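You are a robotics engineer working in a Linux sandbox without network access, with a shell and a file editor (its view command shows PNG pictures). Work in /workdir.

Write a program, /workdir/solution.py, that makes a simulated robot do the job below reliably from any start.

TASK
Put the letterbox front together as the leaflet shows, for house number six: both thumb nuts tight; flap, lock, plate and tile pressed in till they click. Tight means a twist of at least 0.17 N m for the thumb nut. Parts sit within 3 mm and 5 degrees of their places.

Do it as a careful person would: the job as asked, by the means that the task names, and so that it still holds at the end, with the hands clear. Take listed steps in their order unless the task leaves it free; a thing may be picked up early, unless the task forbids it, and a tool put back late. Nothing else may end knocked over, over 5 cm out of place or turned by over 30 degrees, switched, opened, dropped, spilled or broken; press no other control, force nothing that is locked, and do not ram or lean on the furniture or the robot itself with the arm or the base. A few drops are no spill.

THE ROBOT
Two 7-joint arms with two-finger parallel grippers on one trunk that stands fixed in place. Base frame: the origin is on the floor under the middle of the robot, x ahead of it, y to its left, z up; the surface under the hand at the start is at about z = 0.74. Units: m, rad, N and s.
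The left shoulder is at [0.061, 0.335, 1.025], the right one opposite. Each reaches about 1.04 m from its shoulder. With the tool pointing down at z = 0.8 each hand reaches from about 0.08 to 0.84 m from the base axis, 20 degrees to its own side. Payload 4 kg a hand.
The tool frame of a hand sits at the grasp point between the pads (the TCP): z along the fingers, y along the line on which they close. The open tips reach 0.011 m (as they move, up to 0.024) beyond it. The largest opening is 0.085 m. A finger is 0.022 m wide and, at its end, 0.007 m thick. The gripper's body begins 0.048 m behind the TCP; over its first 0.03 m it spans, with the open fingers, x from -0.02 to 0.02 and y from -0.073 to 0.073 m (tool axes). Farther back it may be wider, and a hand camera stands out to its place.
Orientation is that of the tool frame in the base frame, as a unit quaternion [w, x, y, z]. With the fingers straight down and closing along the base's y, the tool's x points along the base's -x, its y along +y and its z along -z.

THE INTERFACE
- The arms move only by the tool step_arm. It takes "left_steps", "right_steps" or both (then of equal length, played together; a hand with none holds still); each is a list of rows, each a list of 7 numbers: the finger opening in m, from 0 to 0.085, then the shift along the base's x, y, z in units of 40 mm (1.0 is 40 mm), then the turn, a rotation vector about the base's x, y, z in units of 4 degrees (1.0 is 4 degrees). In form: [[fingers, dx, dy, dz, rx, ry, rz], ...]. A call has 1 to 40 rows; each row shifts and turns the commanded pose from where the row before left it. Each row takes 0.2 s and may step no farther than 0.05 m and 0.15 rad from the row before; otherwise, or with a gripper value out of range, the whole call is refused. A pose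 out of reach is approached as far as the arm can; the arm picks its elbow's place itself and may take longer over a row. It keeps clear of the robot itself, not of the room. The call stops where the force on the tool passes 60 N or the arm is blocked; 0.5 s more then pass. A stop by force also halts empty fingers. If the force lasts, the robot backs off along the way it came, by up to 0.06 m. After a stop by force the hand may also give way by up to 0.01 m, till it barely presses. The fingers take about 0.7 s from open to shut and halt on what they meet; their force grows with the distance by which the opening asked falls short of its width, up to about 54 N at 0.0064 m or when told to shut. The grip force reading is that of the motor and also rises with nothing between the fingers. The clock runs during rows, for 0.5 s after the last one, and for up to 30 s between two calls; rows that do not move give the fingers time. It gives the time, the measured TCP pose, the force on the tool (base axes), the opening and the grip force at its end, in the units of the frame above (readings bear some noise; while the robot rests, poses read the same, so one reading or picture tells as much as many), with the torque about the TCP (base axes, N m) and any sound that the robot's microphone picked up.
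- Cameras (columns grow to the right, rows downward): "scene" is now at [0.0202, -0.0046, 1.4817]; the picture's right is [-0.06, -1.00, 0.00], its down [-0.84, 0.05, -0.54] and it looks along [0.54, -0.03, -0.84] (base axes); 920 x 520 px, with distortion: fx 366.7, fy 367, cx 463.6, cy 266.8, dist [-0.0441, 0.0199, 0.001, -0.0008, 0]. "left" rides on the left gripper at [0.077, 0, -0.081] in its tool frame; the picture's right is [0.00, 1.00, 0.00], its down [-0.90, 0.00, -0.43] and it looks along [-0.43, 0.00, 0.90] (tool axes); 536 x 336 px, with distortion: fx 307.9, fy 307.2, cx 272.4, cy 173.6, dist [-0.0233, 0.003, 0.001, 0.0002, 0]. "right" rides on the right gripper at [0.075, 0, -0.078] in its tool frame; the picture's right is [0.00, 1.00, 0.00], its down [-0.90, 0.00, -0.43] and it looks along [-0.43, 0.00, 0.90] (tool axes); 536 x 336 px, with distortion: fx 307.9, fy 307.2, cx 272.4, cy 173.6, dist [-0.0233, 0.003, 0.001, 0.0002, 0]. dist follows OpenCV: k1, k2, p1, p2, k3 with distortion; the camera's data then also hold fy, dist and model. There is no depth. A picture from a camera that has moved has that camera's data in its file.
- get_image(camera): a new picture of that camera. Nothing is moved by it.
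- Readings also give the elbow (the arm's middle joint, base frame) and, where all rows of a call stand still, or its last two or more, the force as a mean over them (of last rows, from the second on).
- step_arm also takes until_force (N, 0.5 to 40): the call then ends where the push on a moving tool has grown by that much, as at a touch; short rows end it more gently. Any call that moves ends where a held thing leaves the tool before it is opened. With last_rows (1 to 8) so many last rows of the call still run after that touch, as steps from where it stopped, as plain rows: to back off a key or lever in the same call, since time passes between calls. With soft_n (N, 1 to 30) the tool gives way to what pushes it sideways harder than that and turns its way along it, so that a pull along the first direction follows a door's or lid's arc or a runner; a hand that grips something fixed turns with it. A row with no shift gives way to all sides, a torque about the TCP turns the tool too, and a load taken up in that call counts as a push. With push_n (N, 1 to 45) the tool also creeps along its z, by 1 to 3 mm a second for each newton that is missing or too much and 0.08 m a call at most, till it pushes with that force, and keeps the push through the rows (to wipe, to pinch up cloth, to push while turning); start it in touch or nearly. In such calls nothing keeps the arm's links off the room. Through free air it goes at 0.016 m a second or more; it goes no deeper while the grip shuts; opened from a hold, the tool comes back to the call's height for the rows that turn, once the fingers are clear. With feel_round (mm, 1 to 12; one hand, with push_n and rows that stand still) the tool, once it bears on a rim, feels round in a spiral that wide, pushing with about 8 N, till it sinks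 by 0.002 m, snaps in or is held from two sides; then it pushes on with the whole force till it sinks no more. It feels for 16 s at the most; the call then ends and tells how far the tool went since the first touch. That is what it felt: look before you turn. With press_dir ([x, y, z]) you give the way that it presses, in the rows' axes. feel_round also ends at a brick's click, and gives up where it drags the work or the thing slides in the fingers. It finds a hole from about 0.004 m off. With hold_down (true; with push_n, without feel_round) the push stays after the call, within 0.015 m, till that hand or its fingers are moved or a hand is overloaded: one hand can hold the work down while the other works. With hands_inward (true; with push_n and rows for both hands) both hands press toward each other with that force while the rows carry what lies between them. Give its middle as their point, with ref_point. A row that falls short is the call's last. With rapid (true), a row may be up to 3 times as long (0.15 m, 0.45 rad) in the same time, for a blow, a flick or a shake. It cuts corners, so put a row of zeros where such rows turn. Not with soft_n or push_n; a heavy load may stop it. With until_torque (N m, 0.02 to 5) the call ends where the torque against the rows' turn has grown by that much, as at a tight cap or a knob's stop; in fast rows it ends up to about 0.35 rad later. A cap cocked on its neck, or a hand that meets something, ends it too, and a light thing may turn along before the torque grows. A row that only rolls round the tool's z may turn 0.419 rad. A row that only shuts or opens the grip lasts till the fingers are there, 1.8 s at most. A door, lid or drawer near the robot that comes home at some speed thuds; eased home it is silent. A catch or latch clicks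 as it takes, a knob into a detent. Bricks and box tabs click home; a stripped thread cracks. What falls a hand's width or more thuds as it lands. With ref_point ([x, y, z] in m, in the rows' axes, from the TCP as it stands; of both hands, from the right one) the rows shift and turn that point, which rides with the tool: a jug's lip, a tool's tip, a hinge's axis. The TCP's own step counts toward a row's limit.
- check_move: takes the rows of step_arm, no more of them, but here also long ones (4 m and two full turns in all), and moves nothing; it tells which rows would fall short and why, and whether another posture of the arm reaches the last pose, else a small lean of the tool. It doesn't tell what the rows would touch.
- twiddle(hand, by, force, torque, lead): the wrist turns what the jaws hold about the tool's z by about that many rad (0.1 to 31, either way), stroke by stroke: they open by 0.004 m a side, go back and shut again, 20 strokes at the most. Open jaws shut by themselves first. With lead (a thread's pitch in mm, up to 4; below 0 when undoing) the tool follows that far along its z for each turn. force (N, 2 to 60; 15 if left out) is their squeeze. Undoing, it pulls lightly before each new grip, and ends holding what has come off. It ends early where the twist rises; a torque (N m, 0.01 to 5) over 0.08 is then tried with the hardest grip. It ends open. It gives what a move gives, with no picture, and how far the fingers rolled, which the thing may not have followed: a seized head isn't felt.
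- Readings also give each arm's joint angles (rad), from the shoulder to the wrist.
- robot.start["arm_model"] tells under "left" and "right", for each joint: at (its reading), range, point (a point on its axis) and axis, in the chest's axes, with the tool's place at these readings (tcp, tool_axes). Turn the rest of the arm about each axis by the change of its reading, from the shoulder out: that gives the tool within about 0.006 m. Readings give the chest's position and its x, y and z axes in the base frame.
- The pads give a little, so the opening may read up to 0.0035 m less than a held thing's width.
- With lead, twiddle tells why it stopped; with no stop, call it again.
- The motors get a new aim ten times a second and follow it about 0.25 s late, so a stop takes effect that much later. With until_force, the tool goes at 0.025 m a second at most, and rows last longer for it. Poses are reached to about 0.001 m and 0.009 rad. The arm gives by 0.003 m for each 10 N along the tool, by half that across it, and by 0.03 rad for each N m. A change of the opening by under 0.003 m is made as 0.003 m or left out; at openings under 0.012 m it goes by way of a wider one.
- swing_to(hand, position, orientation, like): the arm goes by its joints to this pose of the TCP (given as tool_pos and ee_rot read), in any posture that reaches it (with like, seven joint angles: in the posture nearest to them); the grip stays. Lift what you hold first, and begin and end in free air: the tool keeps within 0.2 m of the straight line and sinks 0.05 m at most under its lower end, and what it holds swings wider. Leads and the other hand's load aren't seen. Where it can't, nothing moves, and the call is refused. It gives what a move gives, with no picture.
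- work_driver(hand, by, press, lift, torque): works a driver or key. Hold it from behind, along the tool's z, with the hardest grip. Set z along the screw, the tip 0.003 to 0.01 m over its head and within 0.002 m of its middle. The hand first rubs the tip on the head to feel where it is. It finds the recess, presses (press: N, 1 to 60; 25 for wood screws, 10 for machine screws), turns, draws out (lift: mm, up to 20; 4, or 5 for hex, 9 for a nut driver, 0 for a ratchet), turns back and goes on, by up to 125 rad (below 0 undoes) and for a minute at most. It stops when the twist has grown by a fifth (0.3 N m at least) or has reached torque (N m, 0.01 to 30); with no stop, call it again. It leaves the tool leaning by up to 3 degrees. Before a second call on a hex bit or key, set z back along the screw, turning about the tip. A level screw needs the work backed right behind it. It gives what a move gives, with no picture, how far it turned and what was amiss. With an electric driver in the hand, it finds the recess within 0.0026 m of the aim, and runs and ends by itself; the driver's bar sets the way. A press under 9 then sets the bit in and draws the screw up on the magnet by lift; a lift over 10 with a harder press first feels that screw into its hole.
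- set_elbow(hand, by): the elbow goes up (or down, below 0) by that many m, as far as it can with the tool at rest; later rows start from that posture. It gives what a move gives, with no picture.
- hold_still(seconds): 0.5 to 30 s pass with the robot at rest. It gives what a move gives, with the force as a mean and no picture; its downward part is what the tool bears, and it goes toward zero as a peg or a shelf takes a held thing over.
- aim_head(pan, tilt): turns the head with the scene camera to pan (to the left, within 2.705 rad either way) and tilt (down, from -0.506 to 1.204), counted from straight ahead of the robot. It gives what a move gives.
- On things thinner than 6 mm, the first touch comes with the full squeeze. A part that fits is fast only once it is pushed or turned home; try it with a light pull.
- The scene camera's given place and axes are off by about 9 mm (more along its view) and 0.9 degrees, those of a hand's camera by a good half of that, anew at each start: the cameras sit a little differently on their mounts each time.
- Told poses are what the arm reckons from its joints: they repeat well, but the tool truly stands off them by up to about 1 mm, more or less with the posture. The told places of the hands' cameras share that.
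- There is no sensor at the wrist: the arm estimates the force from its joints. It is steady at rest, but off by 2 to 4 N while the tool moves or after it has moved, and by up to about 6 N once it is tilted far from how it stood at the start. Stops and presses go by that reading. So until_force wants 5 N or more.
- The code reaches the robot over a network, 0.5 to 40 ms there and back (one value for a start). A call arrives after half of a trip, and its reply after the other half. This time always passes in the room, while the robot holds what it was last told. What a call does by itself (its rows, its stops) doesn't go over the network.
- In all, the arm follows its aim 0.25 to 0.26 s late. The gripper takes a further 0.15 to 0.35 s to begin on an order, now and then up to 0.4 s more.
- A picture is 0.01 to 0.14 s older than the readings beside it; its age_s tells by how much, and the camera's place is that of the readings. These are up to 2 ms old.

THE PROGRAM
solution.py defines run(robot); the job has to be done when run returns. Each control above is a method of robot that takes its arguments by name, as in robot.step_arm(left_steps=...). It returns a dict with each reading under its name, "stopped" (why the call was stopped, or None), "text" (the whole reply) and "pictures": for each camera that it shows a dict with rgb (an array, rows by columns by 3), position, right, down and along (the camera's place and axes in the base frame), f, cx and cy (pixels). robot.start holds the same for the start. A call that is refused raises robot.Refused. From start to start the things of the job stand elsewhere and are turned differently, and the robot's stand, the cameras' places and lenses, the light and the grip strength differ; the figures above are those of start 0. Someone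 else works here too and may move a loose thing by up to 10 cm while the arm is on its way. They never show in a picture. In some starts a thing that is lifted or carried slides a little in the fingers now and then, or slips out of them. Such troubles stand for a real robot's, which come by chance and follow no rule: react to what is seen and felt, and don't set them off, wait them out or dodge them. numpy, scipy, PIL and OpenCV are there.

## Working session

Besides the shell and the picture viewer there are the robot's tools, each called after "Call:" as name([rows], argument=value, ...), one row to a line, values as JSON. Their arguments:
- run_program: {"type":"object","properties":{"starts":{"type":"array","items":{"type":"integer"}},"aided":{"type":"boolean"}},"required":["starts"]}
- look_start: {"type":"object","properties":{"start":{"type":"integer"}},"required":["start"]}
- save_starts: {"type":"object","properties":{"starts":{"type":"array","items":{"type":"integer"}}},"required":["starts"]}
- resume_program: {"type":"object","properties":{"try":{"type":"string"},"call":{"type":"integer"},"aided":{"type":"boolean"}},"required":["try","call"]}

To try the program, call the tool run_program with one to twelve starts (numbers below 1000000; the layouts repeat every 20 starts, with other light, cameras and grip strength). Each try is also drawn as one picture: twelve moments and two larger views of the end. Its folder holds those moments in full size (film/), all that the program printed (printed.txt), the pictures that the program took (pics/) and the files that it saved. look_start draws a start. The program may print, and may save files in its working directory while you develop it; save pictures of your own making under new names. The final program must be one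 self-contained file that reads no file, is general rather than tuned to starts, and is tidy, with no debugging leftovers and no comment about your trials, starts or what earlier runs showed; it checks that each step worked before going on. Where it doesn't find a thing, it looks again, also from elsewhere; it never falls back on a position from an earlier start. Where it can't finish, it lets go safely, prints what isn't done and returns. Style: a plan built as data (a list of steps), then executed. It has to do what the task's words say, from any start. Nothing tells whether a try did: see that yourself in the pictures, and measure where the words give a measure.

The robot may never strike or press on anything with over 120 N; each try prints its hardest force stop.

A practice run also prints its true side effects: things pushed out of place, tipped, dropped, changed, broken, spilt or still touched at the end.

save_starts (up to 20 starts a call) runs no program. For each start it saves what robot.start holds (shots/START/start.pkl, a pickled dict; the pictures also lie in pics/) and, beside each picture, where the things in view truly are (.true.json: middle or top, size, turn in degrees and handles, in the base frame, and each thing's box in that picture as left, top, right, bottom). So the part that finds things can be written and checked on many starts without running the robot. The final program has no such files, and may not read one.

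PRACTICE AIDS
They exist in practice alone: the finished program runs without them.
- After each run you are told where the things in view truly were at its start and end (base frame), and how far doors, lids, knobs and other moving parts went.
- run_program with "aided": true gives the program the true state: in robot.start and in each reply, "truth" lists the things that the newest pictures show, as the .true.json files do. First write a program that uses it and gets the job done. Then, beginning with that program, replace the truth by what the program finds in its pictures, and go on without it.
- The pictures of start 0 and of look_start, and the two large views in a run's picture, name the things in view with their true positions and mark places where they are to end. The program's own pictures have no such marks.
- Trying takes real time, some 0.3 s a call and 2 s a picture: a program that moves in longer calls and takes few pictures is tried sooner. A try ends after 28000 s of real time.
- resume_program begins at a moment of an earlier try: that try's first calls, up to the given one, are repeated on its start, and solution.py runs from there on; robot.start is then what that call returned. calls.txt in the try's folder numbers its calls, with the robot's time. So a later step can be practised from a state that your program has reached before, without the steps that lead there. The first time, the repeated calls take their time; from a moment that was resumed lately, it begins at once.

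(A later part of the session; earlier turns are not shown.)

```bash
cd /workdir; cat src/g_bench.py
```

```text
# ---------------------------------------------------------------- the bench: what is where, and moving about it

class Bench:
    MARGIN = 20.0

    def __init__(self, robot):
        self.link = Link(robot)
        self.arms = [Arm(self.link, name) for name in HANDS]
        self.arm = None                 # the one at work; the other is parked
        self.frame = None
        self.fitted = {}                # the parts on the frame by their names, with their poses in it
        self.loose = []
        self.step = None                # the step at hand
        self.wanted = None              # its part, where that was last known to be
        self.doubted = False            # that part seemed to be in its hole, but was not
        self.before = None              # the head camera's picture at the beginning of that step
        self.overview = None
        self.bias = np.eye(4)           # takes what the head camera sees to where it is
        self.clutter = np.zeros((0, 3))
        self.bumps = []                 # where the finger tips have met something unforeseen

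    def place_of(self, name):
        return self.frame if name == "frame" else self.frame @ self.fitted[name].at

    def seat_of(self, step):
        return self.place_of(step.base) @ step.seat

    def record(self, name, at):
        """Notes where a fitted part has been seen to sit."""
        self.fitted[name].at = inv(self.frame) @ flat(*at[:2, 3], self.place_of(name)[2, 3], yaw_of(at))

    def assembly(self):
        """The frame and the parts on it, by their names."""
        kinds = {} if self.frame is None else {"frame": "frame", **{name: it.kind for name, it in self.fitted.items()}}
        return {name: Thing(kind, self.place_of(name)) for name, kind in kinds.items()}

    def occluders(self, name):
        """The shapes, with their poses, that may hide some of a part of the assembly."""
        things = [thing for key, thing in self.assembly().items() if key not in (name, "frame")]
        held = [(arm.load.shape, arm.tool @ arm.load.at) for arm in self.arms if arm.load]
        return held + [(thing.shape, thing.at) for thing in things]

    # ---- keeping clear

    def others(self, but):
        things = [thing for thing in self.loose if thing is not but]
        return things if but and but.kind == "frame" else things + list(self.assembly().values())

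    def ground(self, but, near, radius):
        """Points all through the known things about a place."""
        points = np.vstack([np.zeros((0, 3))] + [thing.points(4) for thing in self.others(but)])
        return points[norm(points[:, :2] - near[:2, 3], axis=1) < radius]

    def obstacles(self, but=None):
        return cKDTree(np.vstack([self.clutter] + self.bumps + [thing.points() for thing in self.others(but)]))

    def gaps(self, tree, poses, balls):
        """For each ball the least room that it has, up to the margin, with the tool at these poses."""
        middles = np.stack([apply(at, balls[:, :3]) for at in poses])
        room = np.minimum(tree.query(middles, distance_upper_bound=80)[0], middles[..., 2] - TABLE + 12)
        return np.minimum(room.min(0) - balls[:, 3], self.MARGIN)

    def effort(self, tree, arm, at, opening):
        """How awkward a pose of the tool is."""
        cramped = self.MARGIN - self.gaps(tree, [at], hand_balls(opening))
        stretch = arm.stretch(at)
        strains = (abs(arm.winding(at)) - 90) / 45, (abs(stretch - 490) - 200) / 15, (abs(arm.bend(at) - 58) - 40) / 4
        return ((np.maximum(strains, 0) ** 2).sum() + stretch / 400 + (cramped ** 2).sum() / 200
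                + 0.6 * (arm is not self.arm))

    def choose(self, options, limit=np.inf):
        """Of options (cost, arm, poses, ...) the cheapest whose poses are in reach, if any; its arm is then at work."""
        for option in sorted(options, key=lambda option: option[0])[:20]:
            cost, arm, poses = option[:3]
            if cost < limit:
                self.work_with(arm)
                if arm.reaches(*poses):
                    note("chose", arm.name, cost, [(round(arm.winding(at)), round(arm.stretch(at)), round(arm.bend(at))) for at in poses])
                    return option
        return None

    def nearest(self, ways, opening):
        """Of several ways, each a list of the tool's poses, the easiest for either hand, which is then at work."""
        tree = self.obstacles()
        choice = self.choose([(sum(self.effort(tree, arm, at, opening) + tilt_of(at @ DOWN) / 10 for at in way)
                               + abs(arm.winding(way[0]) - arm.winding(arm.tool)) / 360, arm, way)
                              for arm in self.arms for way in ways(arm)])
        if not choice:
            raise Failed("no hand can get there")
        self.arm.opening = opening
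        return choice[2]

    def travel(self, goal):
        """Takes the hand at work to a pose by the shortest way that is clear and in reach."""
        arm, tree = self.arm, self.obstacles()
        balls = hand_balls(max(arm.opening, arm.width))
        if arm.load:
            points = arm.load.points(20)
            balls = np.vstack([balls, np.c_[points, np.zeros(len(points))]])
        ends = arm.tool, goal
        needed, longest = self.gaps(tree, ends, balls) - 3, max(728, *map(arm.stretch, ends))
        shortest = min(280, *map(arm.stretch, ends))

        def way(rise, inward):
            start, end = (raised(at, max(0, min(other[2, 3] for other in ends) + rise - at[2, 3])) for at in ends)
            return [start, *(pose(-inward * unit(at[:3, 3] * (1, 1, 0))) @ at for at in (start, end)), end, goal]

        def fault(goals):
            poses = arm.route(goals, 15)
            stretches = [arm.stretch(at) for at in poses]
            return (np.maximum(needed - self.gaps(tree, poses, balls), 0).max() + len(poses) / 100
                    + max(0, max(stretches) - longest, shortest - min(stretches)))

        ways = [way(rise, inward) for inward in (0, 90) for rise in (0, 20, 45, 75, 110, 150, 200, 260)]
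        arm.go(*min(ways, key=fault), step=22 if arm.load else 35)

    def park(self):
        if self.arm:
            self.travel(self.arm.home)
            self.arm.swing_home()
        self.arm = None

    def work_with(self, arm):
        if arm is not self.arm:
            self.park()
            self.arm = arm

    def clear_view(self):
        """Lifts both hands from where they start and swings them aside."""
        for arm in self.arms:
            arm.move(raised(arm.tool, max(0, 1100 - arm.tool[2, 3])))
        for arm in self.arms:
            arm.swing_home()

    # ---- looking

    def vantage(self, at, height, yaws):
        """Takes a hand to where its camera looks down on a pose, and gives the picture."""
        goals = [flat(*at[:3, 3], yaw_of(at) + yaw) @ flat(-35, 0, height) @ DOWN for yaw in yaws]
        self.travel(*self.nearest(lambda arm: [[arm.eased(goal, at[:3, 3])] for goal in goals], 85.0))
        return self.arm.look()

    def look_over(self):
        """Parks the hands and gives the head camera's picture of the table."""
        self.park()
        self.link.call("aim_head", pan=0.0, tilt=0.95)
        return View(self.link.picture("scene"))

    def sweep(self, kind):
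        """Yields the places at which a hand camera, from high above the table, seems to see a thing."""
        for x, y in ((420, -170), (650, -170), (650, 280), (420, 280)):
            with suppress(Failed):
                overview = Overview(self.vantage(flat(x, y, TABLE), 290, ANY_WAY))
                for thing in self.others(Thing(kind, flat())):
                    overview.blot(thing.shape, thing.at)
                at, merit = overview.spot(kind)
                note("sweep", kind, at, merit)
                if merit > 0.35:
                    yield at

    def survey(self, view, kinds):
        """Finds the frame and the loose parts of these kinds in the head camera's picture; gives those that moved."""
        overview = Overview(view)
        seen, merit = overview.spot("frame")
        note("spot frame", seen, merit)
        guesses = [] if self.frame is None else [self.frame]
        if merit > 0.35:
            guesses.insert(0, self.bias @ seen)
            overview.blot(SHAPES["frame"], seen)
        if self.frame is None:
            self.clutter = overview.clutter()
        self.measure_frame(itertools.chain(guesses, self.sweep("frame")))
        if apart(self.frame, seen)[0] < 45:
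            self.bias = pose(self.frame[:3, 3] - seen[:3, 3])

        overview = self.overview = Overview(view)
        overview.compare(self.before)
        overview.blot(SHAPES["frame"], inv(self.bias) @ self.frame)
        found, order = [], list(PATCHES).index
        known = [(old.kind, inv(self.bias) @ old.at) for old in self.loose if old.kind in kinds]
        for kind, near in sorted(known, key=lambda old: order(old[0])) + [(kind, None) for kind in sorted(kinds, key=order)]:
            if [thing.kind for thing in found].count(kind) < kinds.count(kind):
                at, merit = overview.spot(kind, near)
                note("spot", kind, at, merit, near is not None)
                if merit > 0.48:
                    found.append(Thing(kind, self.bias @ raised(at, PARTS[kind].rest), LIES[kind][0]))
                    overview.blot(found[-1].shape, raised(at, PARTS[kind].rest))

        def same(old, new):
            return old.kind == new.kind and norm(old.at[:2, 3] - new.at[:2, 3]) < 15

        moved = [new for new in found if not any(same(old, new) for old in self.loose)]
        kept = [old for old in self.loose if any(same(old, new) for new in found)
                or old.kind not in [new.kind for new in moved]]
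        self.clutter, self.loose = apply(self.bias, overview.clutter()), kept + moved
        return moved

    def measure_frame(self, guesses):
        """Finds the frame at one of these poses, and gives the picture; at first each hand learns how its camera sits."""
        known = self.frame
        for guess in guesses:
            reverse = known is not None and abs(wrap(yaw_of(guess) - yaw_of(known))) > 90
            self.frame = guess @ flat(yaw=180 * reverse)
            with suppress(Failed):
                for arm in self.arms[::-1]:
                    if arm.fix is None:
                        self.learn_camera(arm)
                view = self.vantage(self.frame, 190, ANY_WAY)
                at, share = locate(view, SHAPES["frame"], self.frame, LYING, 36, 6)
                note("frame", at, share)
                if share > 0.5:
                    self.frame = flat(*at[:2, 3], TABLE, yaw_of(at))
                    return view
        self.frame = known
        raise Failed("the frame is not to be seen")

    def follow_frame(self, view, radius=5):
        """Takes the frame's place anew from a picture."""
        at, share = locate(view, SHAPES["frame"], self.frame, LYING, radius, radius / 4, (0,), self.occluders("frame"))
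        note("base", at, share)
        if share < 0.5:
            raise Failed("the frame is not where it was")
        self.frame = flat(*at[:2, 3], TABLE, yaw_of(at))

    def learn_camera(self, arm):
        self.work_with(arm)
        arm.opening = 85.0
        at, views, poses = self.frame, [], []
        for winding, height, radius in ((90, 200, 45), (90, 105, 10), (-90, 105, 40), (-90, 200, 10)):
            yaw = arm.bearing(self.frame) + 180 + winding * arm.side
            self.travel(arm.eased(flat(*at[:2, 3], TABLE, yaw) @ flat(-25, 0, height) @ DOWN, at[:3, 3]))
            view = arm.look()
            at, _ = locate(view, SHAPES["frame"], flat(*at[:3, 3], yaw_of(at)), FREE, radius, 3 if views else 6,
                           span(4 if views else 20, 4))
            at, share = refine(view, SHAPES["frame"], at, FREE)
            note("calib", at, share)
            if share < 0.6:
                raise Failed("the frame is not where the head camera saw it")
            views.append(view)
            poses.append(at)
        fix, at, error = calibrate(views, SHAPES["frame"], poses)
        note("fix", fix[:3, 3], turn_of(fix), at, error)
        if error > 2.5:
            raise Failed("the frame did not stay where it was")
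        arm.fix, self.frame = fix, at

    def sight(self, view, thing, radius, turn, yaws=(0,)):
        """Finds a thing in a hand camera's picture, near where it is thought to lie and turned by one of the yaws."""
        if thing.kind == "nut" and not thing.upright:
            at, merit = thing.glimpse(view, radius, 0, ())
        else:
            fits = [locate(thing.clearest(view), thing.shape, thing.at @ flat(yaw=yaw), ASKEW if thing.askew else LYING,
                           radius, 0 if thing.round else turn) for yaw in yaws]
            at, merit = max(((at, replace(thing, at=at).merit(view, share) if len(yaws) > 1 else share) for at, share in fits),
                            key=lambda result: result[1])
        note("sight", thing.kind, at, merit, radius)
        if merit < (0.3 if thing.askew else 0.4):
            raise Failed(f"the {thing.kind} is not where it was")
        thing.at = at @ flat(yaw=yaw_of(thing.at) - yaw_of(at)) if thing.round else at

    def inspect(self, kind):
        """Looks closely at a loose part of a kind, and tells how it lies."""
        thing = self.wanted = next((thing for thing in self.loose if thing.kind == kind), None)
        if thing is None:
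            raise Failed(f"no {kind} is to be seen")
        if thing.long:
            self.sight(self.vantage(thing.at, 150, (0, 180)), thing, 24, 6, (0, 180))
        else:
            self.sight(self.vantage(thing.at, 125, ANY_WAY), thing, 24, 45, (0,) if thing.round else (0, 90, 180, 270))
        return thing

    # ---- looking for a part that is lost

    def credence(self, thing, ground):
        """What is easily mistaken is believed where the head camera saw a change, and where it has ground to lie on."""
        news = float(ramp(self.overview.newness(thing.shape, inv(self.bias) @ thing.at), 0.05, 0.3))
        if not thing.askew:
            return 0.8 + 0.2 * news if thing.kind == "nut" else 1.0
        under_it = np.abs(apply(inv(thing.at), ground)[:, :2]) < np.abs(cloud(thing.shape)[:, :2]).max(0) + 5
        return (0.5 + 0.45 * news) * (1.0 if under_it.all(1).any() else 0.85)

    def candidates(self, view, thing, cells, ground, others):
        """The likeliest poses of a part that lies one way up, so many cells of a grid about its place."""
        cell, sweep = (30, 15) if thing.long else (16, 30)
        yaws = [0] if thing.round else range(0, 360 if thing.shape.bodies or thing.long and thing.marked else 180, sweep)
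        trials = []
        for x, y, yaw in itertools.product(span(cells * cell, cell), span(cells * cell, cell), yaws):
            at = rested(thing.shape, flat(*(thing.at[:2, 3] + (x, y)), TABLE, yaw), ground)
            points = outline(view, thing.shape, at, others)
            if tilt_of(at) < 50 and len(points) >= 10:
                trial = replace(thing, askew=at[2, 3] > TABLE + 2)
                heights = sorted({0, 0 if trial.askew else PARTS[thing.kind].rest})
                trial.at, merit = next(search(trial.clearest(view), points, at, cell / 2 + 1,
                                              0 if thing.round else sweep / 2, heights))
                trials.append((trial.at, (trial.merit(view, merit) if thing.kind == "flap" else merit) * self.credence(trial, ground)))
        return distinct(sorted(trials, key=lambda trial: -trial[1]), cloud(thing.shape, 30), 6)

    def fits(self, view, start, others):
        """Yields the ways to fit a part to a picture, aslant as it starts or flat on a level near by, with their shares."""
        eye, at, rest = view.camera[:3, 3], start.at, PARTS[start.kind].rest
        trials = [(replace(start, askew=True), ASKEW)]
        for level in {0, rest, 35, 43}:
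            if abs(at[2, 3] - TABLE - level) < (12 if start.long else 8):
                place = eye + (at[:3, 3] - eye) * (TABLE + level - eye[2]) / (at[2, 3] - eye[2])
                trials.append((replace(start, at=flat(*place, yaw_of(at)), askew=level > rest), LYING))
        for (trial, spread), yaw in itertools.product(trials, (0, 180) if start.shape.edges else (0,)):
            fit, share = refine(trial.clearest(view), trial.shape, trial.at @ flat(yaw=yaw), spread, others, (5, 4, 3, 2, 2))
            if not trial.askew or fit[2, 3] > TABLE + 5 or tilt_of(fit) > (3 if start.long else 12):
                yield replace(trial, at=fit), share

    def readings(self, view, kind, near, cells):
        """Yields the ways in which a picture may show a part near a place, however it lies, with their merits."""
        ground = self.ground(None, near, 210 if Thing(kind, near).long else 80)
        others = [(thing.shape, thing.at) for thing in self.others(None)]
        seat = self.seat_of(self.step)
        for part in (0, 0.45, 0.9) if apart(near, seat)[0] < 100 and not self.doubted else ():
            at, share = refine(view, SHAPES[kind], raised(seat, part * PARTS[kind].sunk), LYING, others)
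            thing = Thing(kind, at, askew=True)
            yield thing, thing.merit(view, share) * self.credence(thing, ground) + 0.08 * (norm(at[:2, 3] - seat[:2, 3]) < 2)
        for shape in LIES[kind]:
            lying = Thing(kind, flat(*near[:2, 3], TABLE), shape)
            if kind == "nut":
                lying.at, merit = lying.glimpse(view, 16 * cells + 8, 180, others)
                yield lying, merit ** 2 * self.credence(lying, ground)
                continue
            for at in [near] + self.candidates(view, lying, cells, ground, others):
                for thing, share in self.fits(view, Thing(kind, at, shape), others):
                    yield thing, thing.merit(view, share) * self.credence(thing, ground)
        if kind == "nut":
            fast = [thing.at for thing in self.assembly().values() if thing.kind == kind]
            for at, merit in lumps(view, flat(*near[:2, 3], TABLE + 41, yaw_of(self.frame)), 16 * cells + 8):
                if (np.abs((inv(self.frame) @ at)[:2, 3]) < (125, 91)).all() and all(apart(at, it)[0] > 22 for it in fast):
                    thing = Thing(kind, at, askew=True)
                    yield thing, merit * self.credence(thing, ground)

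    def recognise(self, view, kind, near, cells):
        """The likeliest of those readings; a part is a little more likely to lie the way up that it did before."""
        face = self.wanted.own[:3, 2] if self.wanted else np.array([0, 0, 1.0])
        best = max(((thing, merit + 0.02 * thing.own[:3, 2] @ face) for thing, merit in self.readings(view, kind, near, cells)),
                   key=lambda result: result[1], default=(None, 0.0))
        note("recognise", kind, *([LIES[kind].index(best[0].shape), best[0].at, best[0].askew] if best[0] else []), best[1], near, cells)
        return best

    def sightings(self, kind, places):
        """Looks at one place after another, and closely from several sides at what may be a part; yields what it sees."""
        for place in places:
            with suppress(Failed):
                long = Thing(kind, place).long
                view = self.vantage(flat(*place[:2, 3], TABLE + 20), 190 if long else 140, ANY_WAY)
                thing, merit = self.recognise(view, kind, place, 2)
                for turn in (0, 30, -30):
                    if merit > 0.4:
                        view = self.vantage(thing.at @ flat(turn, turn), 150 if long else 115, (turn, turn + 180) if long else ANY_WAY)
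                        thing, merit = self.recognise(view, kind, thing.at, 1)
                        yield thing, merit

    def hunt(self, kind, places):
        """Finds a part at one of these places: the first sighting that is beyond doubt, or else the best."""
        best = None, 0.5
        for sighting in self.sightings(kind, places):
            best = max(best, sighting, key=lambda result: result[1])
            if best[1] > PARTS[kind].sure:
                break
        if best[0] is None:
            raise Failed(f"no {kind} is to be seen")
        self.wanted = best[0]
        self.overview.blot(self.wanted.shape, inv(self.bias) @ self.wanted.at)
        self.clutter = apply(self.bias, self.overview.clutter())
        self.loose.insert(0, self.wanted)
```

```bash
cd /workdir; cat src/c_vision.py src/e_arm.py
```

```text
# ---------------------------------------------------------------- pictures and fitting shapes to them

class View:
    """A picture with its camera. `fix` takes the camera's told pose to its true one."""

    def __init__(self, picture, fix=np.eye(4)):
        self.rgb = np.asarray(picture["rgb"], np.float32)
        self.tone = cv2.GaussianBlur(self.rgb * (110 / self.rgb.mean()), (0, 0), 0.6)
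        self.told = np.eye(4)
        axes = np.array([picture["right"], picture["down"], picture["along"]]).T
        self.told[:3, :3] = Rotation.from_matrix(axes).as_matrix()
        self.told[:3, 3] = np.array(picture["position"]) * 1000
        self.camera = self.told @ fix
        self.focus = np.array([picture["f"], picture.get("fy", picture["f"])])
        self.middle = np.array([picture["cx"], picture["cy"]])
        self.lens = np.array(picture.get("dist", np.zeros(5)), float)
        self.tool = None
        self.fingers = []

    @cached_property
    def hue(self):
        """This view without light and shade, in which shiny things show their outline."""
        out = copy.copy(self)
        logs = np.log(cv2.GaussianBlur(self.rgb / self.rgb.mean((0, 1)), (0, 0), 0.7) + 0.1)
        out.tone = (200 * (logs - logs.mean(2, keepdims=True))).astype(np.float32)
        out.__dict__.pop("slopes", None)
        return out

    @cached_property
    def slopes(self):
        """For each pixel the sums over the colours of the squared slopes: xx, 2 xy, yy."""
        x, y = (cv2.Sobel(cv2.GaussianBlur(self.tone, (0, 0), 0.8), cv2.CV_32F, *order) / 8 for order in ((1, 0), (0, 1)))
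        return np.dstack([(x * x).sum(2), 2 * (x * y).sum(2), (y * y).sum(2)])

    def pixels(self, local):
        """Where points, given in the camera's frame, show."""
        k1, k2, p1, p2, k3 = self.lens
        depth = np.maximum(local[..., 2], 1.0)
        x, y = np.clip(local[..., 0] / depth, -2, 2), np.clip(local[..., 1] / depth, -2, 2)
        square = x * x + y * y
        gain = 1 + square * (k1 + square * (k2 + square * k3))
        return np.stack([x * gain + 2 * p1 * x * y + p2 * (square + 2 * x * x),
                         y * gain + 2 * p2 * x * y + p1 * (square + 2 * y * y)], -1) * self.focus + self.middle

    def project(self, points):
        return self.pixels(apply(inv(self.camera), points))

    def inside(self, pixels, margin=4):
        rows, columns = self.rgb.shape[:2]
        return ((pixels >= margin) & (pixels < np.array([columns, rows]) - margin)).all(-1)

    def mask(self, points):
        """The pixels that the hull of some points covers."""
        return hull_mask(self.project(points), self.rgb.shape[:2])

    def plane(self, image, at, half_x, half_y, step):
        """`image` as it lies in the x-y plane of a pose; rows run along y."""
        x, y = np.meshgrid(span(half_x, step), span(half_y, step))
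        return sample(image, self.project(apply(at, np.stack([x, y, 0 * x], -1))))


def hull_mask(pixels, size):
    return cv2.fillConvexPoly(np.zeros(size, np.float32), cv2.convexHull(np.round(pixels).astype(np.int32)), 1.0)


def sample(image, pixels, mode=cv2.INTER_LINEAR):
    pixels = pixels.astype(np.float32)
    return cv2.remap(image, pixels[..., 0], pixels[..., 1], mode)


def hidden(eye, points, shape, shrink):
    """Which points a shape hides from an eye, all in the shape's own frame."""
    way = points - eye
    way = np.where(np.abs(way) < 1e-9, 1e-9, way)
    out = np.zeros(len(points), bool)
    for low, high in shape.boxes:
        one, two = (np.array(low) + shrink - eye) / way, (np.array(high) - shrink - eye) / way
        out |= np.maximum(np.minimum(one, two).max(1), 0) < np.minimum(np.maximum(one, two).min(1), 1)
    for x, y, across, low, high in shape.posts:
        one, two = (low + shrink - eye[2]) / way[:, 2], (high - shrink - eye[2]) / way[:, 2]
        first, last = np.maximum(np.minimum(one, two), 0), np.minimum(np.maximum(one, two), 1)
        to_axis = np.array([x, y]) - eye[:2]
        nearest = np.clip(way[:, :2] @ to_axis / (way[:, :2] ** 2).sum(1), first, last)
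        out |= (first < last) & (norm(way[:, :2] * nearest[:, None] - to_axis, axis=1) < across / 2 - shrink)
    return out


def in_picture(view, local, points):
    """The pixels of edge points and the edges' directions there; `local` is the shape's pose in the camera."""
    pixels = view.pixels(apply(local, points[:, :3]))
    return pixels, unit(view.pixels(apply(local, points[:, :3] + 0.2 * points[:, 3:])) - pixels)


def silhouette(view, local, bodies):
    """Edge points round the joint outline of convex bodies."""
    clouds = [view.pixels(apply(local, body)).astype(np.float32) for body in bodies]
    orders = [cv2.convexHull(cloud, returnPoints=False)[:, 0] for cloud in clouds]
    out = []
    for body, cloud, order in zip(bodies, clouds, orders):
        loop = np.r_[order, order[0]]
        length = np.r_[0, np.cumsum(norm(np.diff(cloud[loop], axis=0), axis=1))]
        before, here, after = (
            np.stack([np.interp(np.linspace(0, length[-1], 48, endpoint=False) + offset, length[:-1], axis,
                                period=max(length[-1], 1e-6)) for axis in body[order].T], 1) for offset in (-1, 0, 1))
        rest = [other[hull] for other, hull in zip(clouds, orders) if other is not cloud]
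        free = [all(cv2.pointPolygonTest(hull, tuple(pixel), True) < -1.5 for hull in rest)
                for pixel in view.pixels(apply(local, here))]
        out.append(np.hstack([here, unit(after - before)])[free])
    return np.vstack(out)


def outline(view, shape, at, others=()):
    """The edge points of a shape that a view shows clearly: not hidden, and not close beside another edge."""
    at = at @ shape.own
    eye = apply(inv(at), view.camera[:3, 3])
    edges = list(shape.edges)
    if shape.bodies:
        edges.append(silhouette(view, inv(view.camera) @ at, shape.bodies))
    label = np.concatenate([np.full(len(edge), i) for i, edge in enumerate(edges + shape.faint)])
    points = np.vstack(edges + shape.faint)
    pixels, way = in_picture(view, inv(view.camera) @ at, points)
    seen = view.inside(pixels) & ~hidden(eye, points[:, :3], shape, 0.15)
    for other, other_at in list(others) + view.fingers:
        into = inv(other_at @ other.own) @ at
        seen &= ~hidden(apply(into, eye), apply(into, points[:, :3]), other, -1.0 if other.edges else 0.0)
    points, pixels, way, label = points[seen], pixels[seen], way[seen], label[seen]
    gap = pixels[None] - pixels[:, None]
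    across = np.abs(gap[..., 0] * way[:, None, 1] - gap[..., 1] * way[:, None, 0])
    beside = ((across > 0.6) & (across < 3.0) & (norm(gap, axis=2) < 7) & (np.abs(way @ way.T) > 0.97)
              & (label[None] != label[:, None]))
    points = points[(label < len(edges)) & ~beside.any(1)]
    return np.hstack([apply(shape.own, points[:, :3]), points[:, 3:] @ shape.own[:3, :3].T])


def find_edges(view, local, points, reach):
    """For each edge point the picture's edge within `reach` pixels: its place, its normal, whether there is one."""
    pixels, way = in_picture(view, local, points)
    normal = np.c_[-way[:, 1], way[:, 0]]
    steps = span(reach + 1.5, 0.5)
    across = pixels[:, None] + steps[None, :, None] * normal[:, None]
    profile = sum(sample(view.tone, across + k * way[:, None], cv2.INTER_CUBIC) for k in (-2, -1, 0, 1, 2)) / 5
    slope = norm(profile[:, 2:] - profile[:, :-2], axis=2)
    before, here, after = slope[:, :-2], slope[:, 1:-1], slope[:, 2:]
    merit = here * ((here > before) & (here >= after)) * np.exp(-0.5 * (steps[2:-2] / reach) ** 2)
    best = np.arange(len(points)), merit.argmax(1)
    bend = np.minimum(before[best] - 2 * here[best] + after[best], -1e-6)
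    offset = steps[2:-2][best[1]] + np.clip(0.25 * (before[best] - after[best]) / bend, -0.5, 0.5)
    return pixels + offset[:, None] * normal, normal, merit[best] > 4


def adjust(sights, poses, spread, reaches, start=None):
    """Fits unknowns, each 0 +- its spread, so that edge points fall on the pictures' edges.

    `sights` lists (view, points); `poses(unknowns)` gives each sight's pose in its camera.
    Returns the unknowns and, for each sight, the share of its points that fit.
    """
    spread = np.asarray(spread, float)
    values = np.zeros(len(spread)) if start is None else np.array(start, float)

    def misses(trial):
        return np.concatenate([((view.pixels(apply(local, points[:, :3])) - place) * normal).sum(1)
                               for (view, points), local, (place, normal, _) in zip(sights, poses(trial), found)])

    for reach in reaches:
        found = [find_edges(view, local, points, reach) for (view, points), local in zip(sights, poses(values))]
        usable = np.concatenate([edge[2] for edge in found])
        miss = misses(values)
        slopes = np.stack([(misses(values + 0.01 * axis) - miss) / 0.01 for axis in np.eye(len(spread))], 1)
        step = np.zeros(len(spread))
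        for _ in range(5):
            weight = usable / (1 + ((miss + slopes @ step) / (reach / 4)) ** 2) ** 2
            step = -np.linalg.solve(slopes.T * weight @ slopes + np.diag(spread ** -2.0),
                                    slopes.T @ (weight * miss) + values / spread ** 2)
        values = values + step
    fits = usable & (np.abs(misses(values)) < 0.9)
    return values, [share.mean() for share in np.split(fits, np.cumsum([len(p) for _, p in sights])[:-1])]


def search(view, points, at, radius, turn, heights):
    """Yields the likeliest poses of edge points, with their merits, for `at` shifted, turned and raised so far."""
    step = max(1.0, 2.2 * norm(at[:3, 3] - view.camera[:3, 3]) / view.focus[0])
    yaws = span(turn, min(5.0, np.degrees(1.5 * step / norm(points[:, :2], axis=1).mean())))
    starts = [pose(at[:3, 3]) @ flat(z=height, yaw=yaw) @ pose(-at[:3, 3]) @ at for yaw in yaws for height in heights]
    shifts = np.array(list(itertools.product(span(radius, step), span(radius, step), [0.0])))
    points, to_camera = points[::max(1, len(points) // 150)], inv(view.camera)
    merits = np.zeros((len(starts), len(shifts)))
    for start, merit in zip(starts, merits):
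        way = in_picture(view, to_camera @ start, points)[1]
        pixels = view.pixels(apply(to_camera @ start, points[:, :3]) + (shifts @ to_camera[:3, :3].T)[:, None])
        weights = np.c_[way[:, 1] ** 2, -way[:, 0] * way[:, 1], way[:, 0] ** 2]
        strength = np.sqrt(np.maximum((sample(view.slopes, pixels) * weights).sum(2), 0))
        merit[:] = (strength / (strength + 6)).mean(1)
    for index in np.argsort(-merits.ravel())[:400]:
        yield pose(shifts[index % len(shifts)]) @ starts[index // len(shifts)], merits.flat[index]


def distinct(trials, points, count):
    """The first `count` poses among trials that put the points in clearly different places."""
    out = []
    for at, _ in trials:
        if all(norm(apply(at, points) - apply(other, points), axis=1).mean() > 3 for other in out):
            out.append(at)
            if len(out) == count:
                break
    return out


def refine(view, shape, at, spread, others=(), reaches=(4, 3, 2, 2)):
    """A shape's pose near `at` and the share of its edges that fit; `spread` is per shift and turn, in its own axes."""
    points = outline(view, shape, at, others)
    if len(points) < 10:
        return at, 0.0
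    local = inv(view.camera) @ at
    values, (share,) = adjust([(view, points)], lambda v: [local @ pose(v[:3], v[3:])], spread, reaches)
    return at @ pose(values[:3], values[3:]), share


def locate(view, shape, at, spread, radius, turn=0.0, heights=(0,), others=()):
    """As refine, but for a shape that may lie `radius` and `turn` away from `at`, if it fits clearly better there."""
    points = outline(view, shape, at, others)
    if len(points) < 10:
        return at, 0.0
    trials = [at] + distinct(search(view, points, at, radius, turn, heights), points[:, :3], 4)
    return max((refine(view, shape, trial, spread, others) for trial in trials),
               key=lambda result: result[1] - 0.07 * apart(result[0], at)[0] / radius)


FREE = (4, 4, 4, 1, 1, 2)
LYING = (3, 3, 0.3, 0.05, 0.05, 3)
ASKEW = (3, 3, 3, 5, 5, 3)


def calibrate(views, shape, seen_at):
    """The mounting error of a hand camera, from views of one shape that lies on the table."""
    sights = [(view, outline(view, shape, at)) for view, at in zip(views, seen_at)]
    locals_ = [inv(view.camera) @ at for view, at in zip(views, seen_at)]
    rough = flat(*np.mean([at[:2, 3] for at in seen_at], 0), TABLE, yaw_of(seen_at[0]))
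    spread = np.array([5, 5, 12, 0.7, 0.7, 0.7, 20, 20, 0.3, 5])

    def poses(values):
        return [inv(view.told @ pose(values[:3], values[3:6])) @ rough @ flat(*values[6:]) for view in views]

    def misses(values):
        return np.concatenate([(apply(one, points[::8, :3]) - apply(two, points[::8, :3])).ravel()
                               for one, two, (_, points) in zip(poses(values), locals_, sights)])

    values = np.zeros(10)
    for _ in range(3):
        miss = misses(values)
        slopes = np.stack([(misses(values + 0.01 * axis) - miss) / 0.01 for axis in np.eye(10)], 1)
        values -= np.linalg.solve(slopes.T @ slopes / 25 + np.diag(spread ** -2.0),
                                  slopes.T @ miss / 25 + values / spread ** 2)
    error = np.sqrt(3 * np.mean(misses(values) ** 2))
    return pose(values[:3], values[3:6]), rough @ flat(*values[6:]), error


# ---------------------------------------------------------------- the arms

DOWNWARD = [0, 0, -1]


class Failed(Exception):
    """A step did not work."""


class Link:
    """The robot, its newest readings and the number of clicks that it has heard."""

    def __init__(self, robot):
        self.robot = robot
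        self.readings = dict(robot.start)
        self.clicks = 0

    def call(self, control, **arguments):
        try:
            reply = getattr(self.robot, control)(**arguments)
        except self.robot.Refused as refusal:
            raise Failed(f"{control} was refused: {refusal}") from None
        self.readings.update(reply)
        self.clicks += any(line.startswith("heard") and ("snap" in line or "click" in line)
                           for line in reply["text"].splitlines())
        return reply

    def picture(self, camera):
        return self.call("get_image", camera=camera)["pictures"][camera]


class Arm:
    UPPER, FORE, HAND = 421.0, 314.0, 309.0     # from the shoulder to the elbow, the wrist and the TCP
    EASY = 715.0                                # the elbow keeps some bend with the wrist this far out

    def __init__(self, link, name):
        self.link, self.name = link, name
        self.side = 1 if name == "left" else -1
        self.shoulder = np.array([61.0, 335.0 * self.side, 1025.0])
        self.home = flat(300, 480 * self.side, 1080, -90 * self.side) @ DOWN
        self.opening = min(self.width, 85.0)
        self.mount = inv(self.tool) @ View(link.robot.start["pictures"][name]).told
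        self.fix = None     # the mounting error of its camera
        self.aim = None     # where it was last told to go
        self.load = None

    def reading(self, what):
        return np.array(self.link.readings[f"{self.name}_{what}"], float)

    @property
    def tool(self):
        out = pose(self.reading("tool_pos") * 1000)
        out[:3, :3] = Rotation.from_quat(np.roll(self.reading("ee_rot"), -1)).as_matrix()
        return out

    @property
    def width(self):
        return float(self.reading("width")) * 1000

    def look(self):
        view = View(self.link.picture(self.name), np.eye(4) if self.fix is None else self.fix)
        view.tool = view.told @ inv(self.mount)
        view.fingers = [(finger_shape(self.width), view.tool)]
        return view

    def bearing(self, at):
        return np.degrees(np.arctan2(*(at[:2, 3] - self.shoulder[:2])[::-1]))

    def winding(self, at):
        """How far the last joint is turned from its middle with the tool at a pose."""
        return wrap(twist_of(at) - self.bearing(at) - 180)

    def stretch(self, at):
        return norm(apply(at, (0, 0, -self.HAND)) - self.shoulder)

    def bend(self, at):
        """How far the wrist is bent inward with the tool at a pose and the elbow up; at 0 it flips over."""
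        way = apply(at, (0, 0, -self.HAND)) - self.shoulder
        far = norm(way)
        dip = np.arccos(np.clip((self.FORE ** 2 + far ** 2 - self.UPPER ** 2) / (2 * self.FORE * far), -1, 1))
        return np.degrees(np.arctan2(-at[2, 2], unit(way[:2]) @ at[:2, 2]) - dip + np.arcsin(way[2] / far))

    def eased(self, at, pivot):
        """A pose leant about a point toward the shoulder, just so far that the arm gets there easily."""
        axis = apply(flat(yaw=self.bearing(pose(pivot))), (0, -1, 0))
        for lean in range(0, 45, 2):
            out = pose(pivot, axis * lean) @ pose(-pivot) @ at
            if self.stretch(out) <= self.EASY:
                break
        return out

    def route(self, goals, step=35.0, sweep=8.0):
        """Poses, a row apart, through the goals; the wrist turns the way that keeps it off its stops."""
        here = self.tool
        if self.aim is not None and max(apart(self.aim, here)) > 3:
            here = self.aim
        joint = -self.side * np.degrees(self.reading("joint angles")[6])
        winding = joint + wrap(self.winding(here) - joint)
        poses = [here]
        for goal in goals:
            lean, twist = lean_of(here), twist_of(here)
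            spin = wrap(twist_of(goal) - twist)
            wound = winding + spin - (self.bearing(goal) - self.bearing(here))
            if abs(wound) > (195 if abs(spin) < 45 else 180):
                spin, wound = spin + wrap(wound) - wound, wrap(wound)
            shift, tilt = goal[:3, 3] - here[:3, 3], lean_of(goal) - lean
            count = int(np.ceil(max(norm(shift) / step, (abs(spin) + norm(tilt)) / sweep, 1e-6)))
            poses += [pose(here[:3, 3] + shift * part, lean + tilt * part) @ flat(yaw=twist + spin * part) @ DOWN
                      for part in np.arange(1, count + 1) / count]
            here, winding = goal, wound
        return poses

    def row(self, shift=(0, 0, 0), turn=(0, 0, 0)):
        return [self.opening / 1000, *(float(v) / 40 for v in shift), *(float(v) / 4 for v in turn)]

    def rows(self, poses):
        return [self.row(two[:3, 3] - one[:3, 3], turn_of(two @ inv(one))) for one, two in zip(poses, poses[1:])]

    def reaches(self, *goals):
        rows = self.rows(self.route(goals, 200, 45))
        return "fall short" not in self.link.call("check_move", **{self.name + "_steps": rows})["text"]

    def play(self, rows, **options):
        """Plays rows and tells why they were stopped, if they were."""
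        for first in range(0, len(rows), 40):
            stopped = self.link.call("step_arm", **{self.name + "_steps": rows[first:first + 40]}, **options)["stopped"]
            if stopped:
                self.aim = None
                return stopped
        return None

    def move(self, *goals, step=35.0, **options):
        rows = self.rows(self.route(goals, step)) + [self.row()]
        self.aim = goals[-1]
        return self.play(rows, **options)

    def go(self, *goals, step=35.0):
        stopped = self.move(*goals, step=step)
        if stopped or max(apart(self.tool, goals[-1])) > 10:
            self.aim = None
            raise Failed(f"the {self.name} hand did not get there: {stopped or 'out of reach'}")

    def lift(self, height):
        low = self.tool
        stopped = self.move(raised(low, height), step=15)
        if stopped or self.tool[2, 3] < low[2, 3] + height / 2:
            raise Failed(f"the {self.name} hand did not get clear: {stopped or 'out of reach'}")

    def lower(self, goal):
        """Goes gently to a pose, and tells whether it met something on the way."""
        return bool(self.move(goal, step=3, until_force=6))

    def feel(self):
        """Presses what the hand holds on the rim of a hole, and feels round till it sinks in."""
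        self.play([self.row()] * 3, push_n=12, feel_round=3, press_dir=DOWNWARD)
        self.aim = None

    def settle(self, goal, lever=20.0):
        """Nudges the tool till what lies up to `lever` from it is where it should be."""
        self.aim = None
        for _ in range(3):
            shift, turn = goal[:3, 3] - self.tool[:3, 3], turn_of(goal @ inv(self.tool))
            if norm(shift[:2]) < 0.4 and abs(np.radians(turn[2])) * lever < 0.4 and abs(shift[2]) < 0.8:
                return
            self.play([self.row(0.6 * shift, 0.6 * turn), self.row()])

    def grip(self, opening):
        self.opening = float(np.clip(opening, 0, 85))
        self.play([self.row()])

    def use(self, control, **arguments):
        """Runs one of the robot's own routines with this hand."""
        self.aim = None
        return self.link.call(control, hand=self.name, **arguments)

    def swing(self, at, bend):
        """Goes to a pose by the joints, into the posture with the elbow up and the wrist bent so far inward."""
        like = np.radians([-self.side * self.bearing(at), 17, 0, 86, 0, bend, -self.side * self.winding(at)])
        quaternion = np.roll(Rotation.from_matrix(at[:3, :3]).as_quat(), 1)
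        self.use("swing_to", position=(at[:3, 3] / 1000).tolist(), orientation=quaternion.tolist(), like=like.tolist())

    def swing_home(self):
        """Goes aside into the usual posture; a wrist that is flipped over is first held straight out and flipped back."""
        with suppress(Failed):
            return self.swing(self.home, 75)
        wrist, axis = apply(self.home, (0, 0, -self.HAND)), apply(flat(yaw=self.bearing(self.home)), (0, -1, 0))
        straight = pose(wrist, 65 * axis) @ pose(-wrist) @ self.home
        self.go(self.home, straight)
        with suppress(Failed):
            self.swing(straight, 15)
        self.go(self.home)
```

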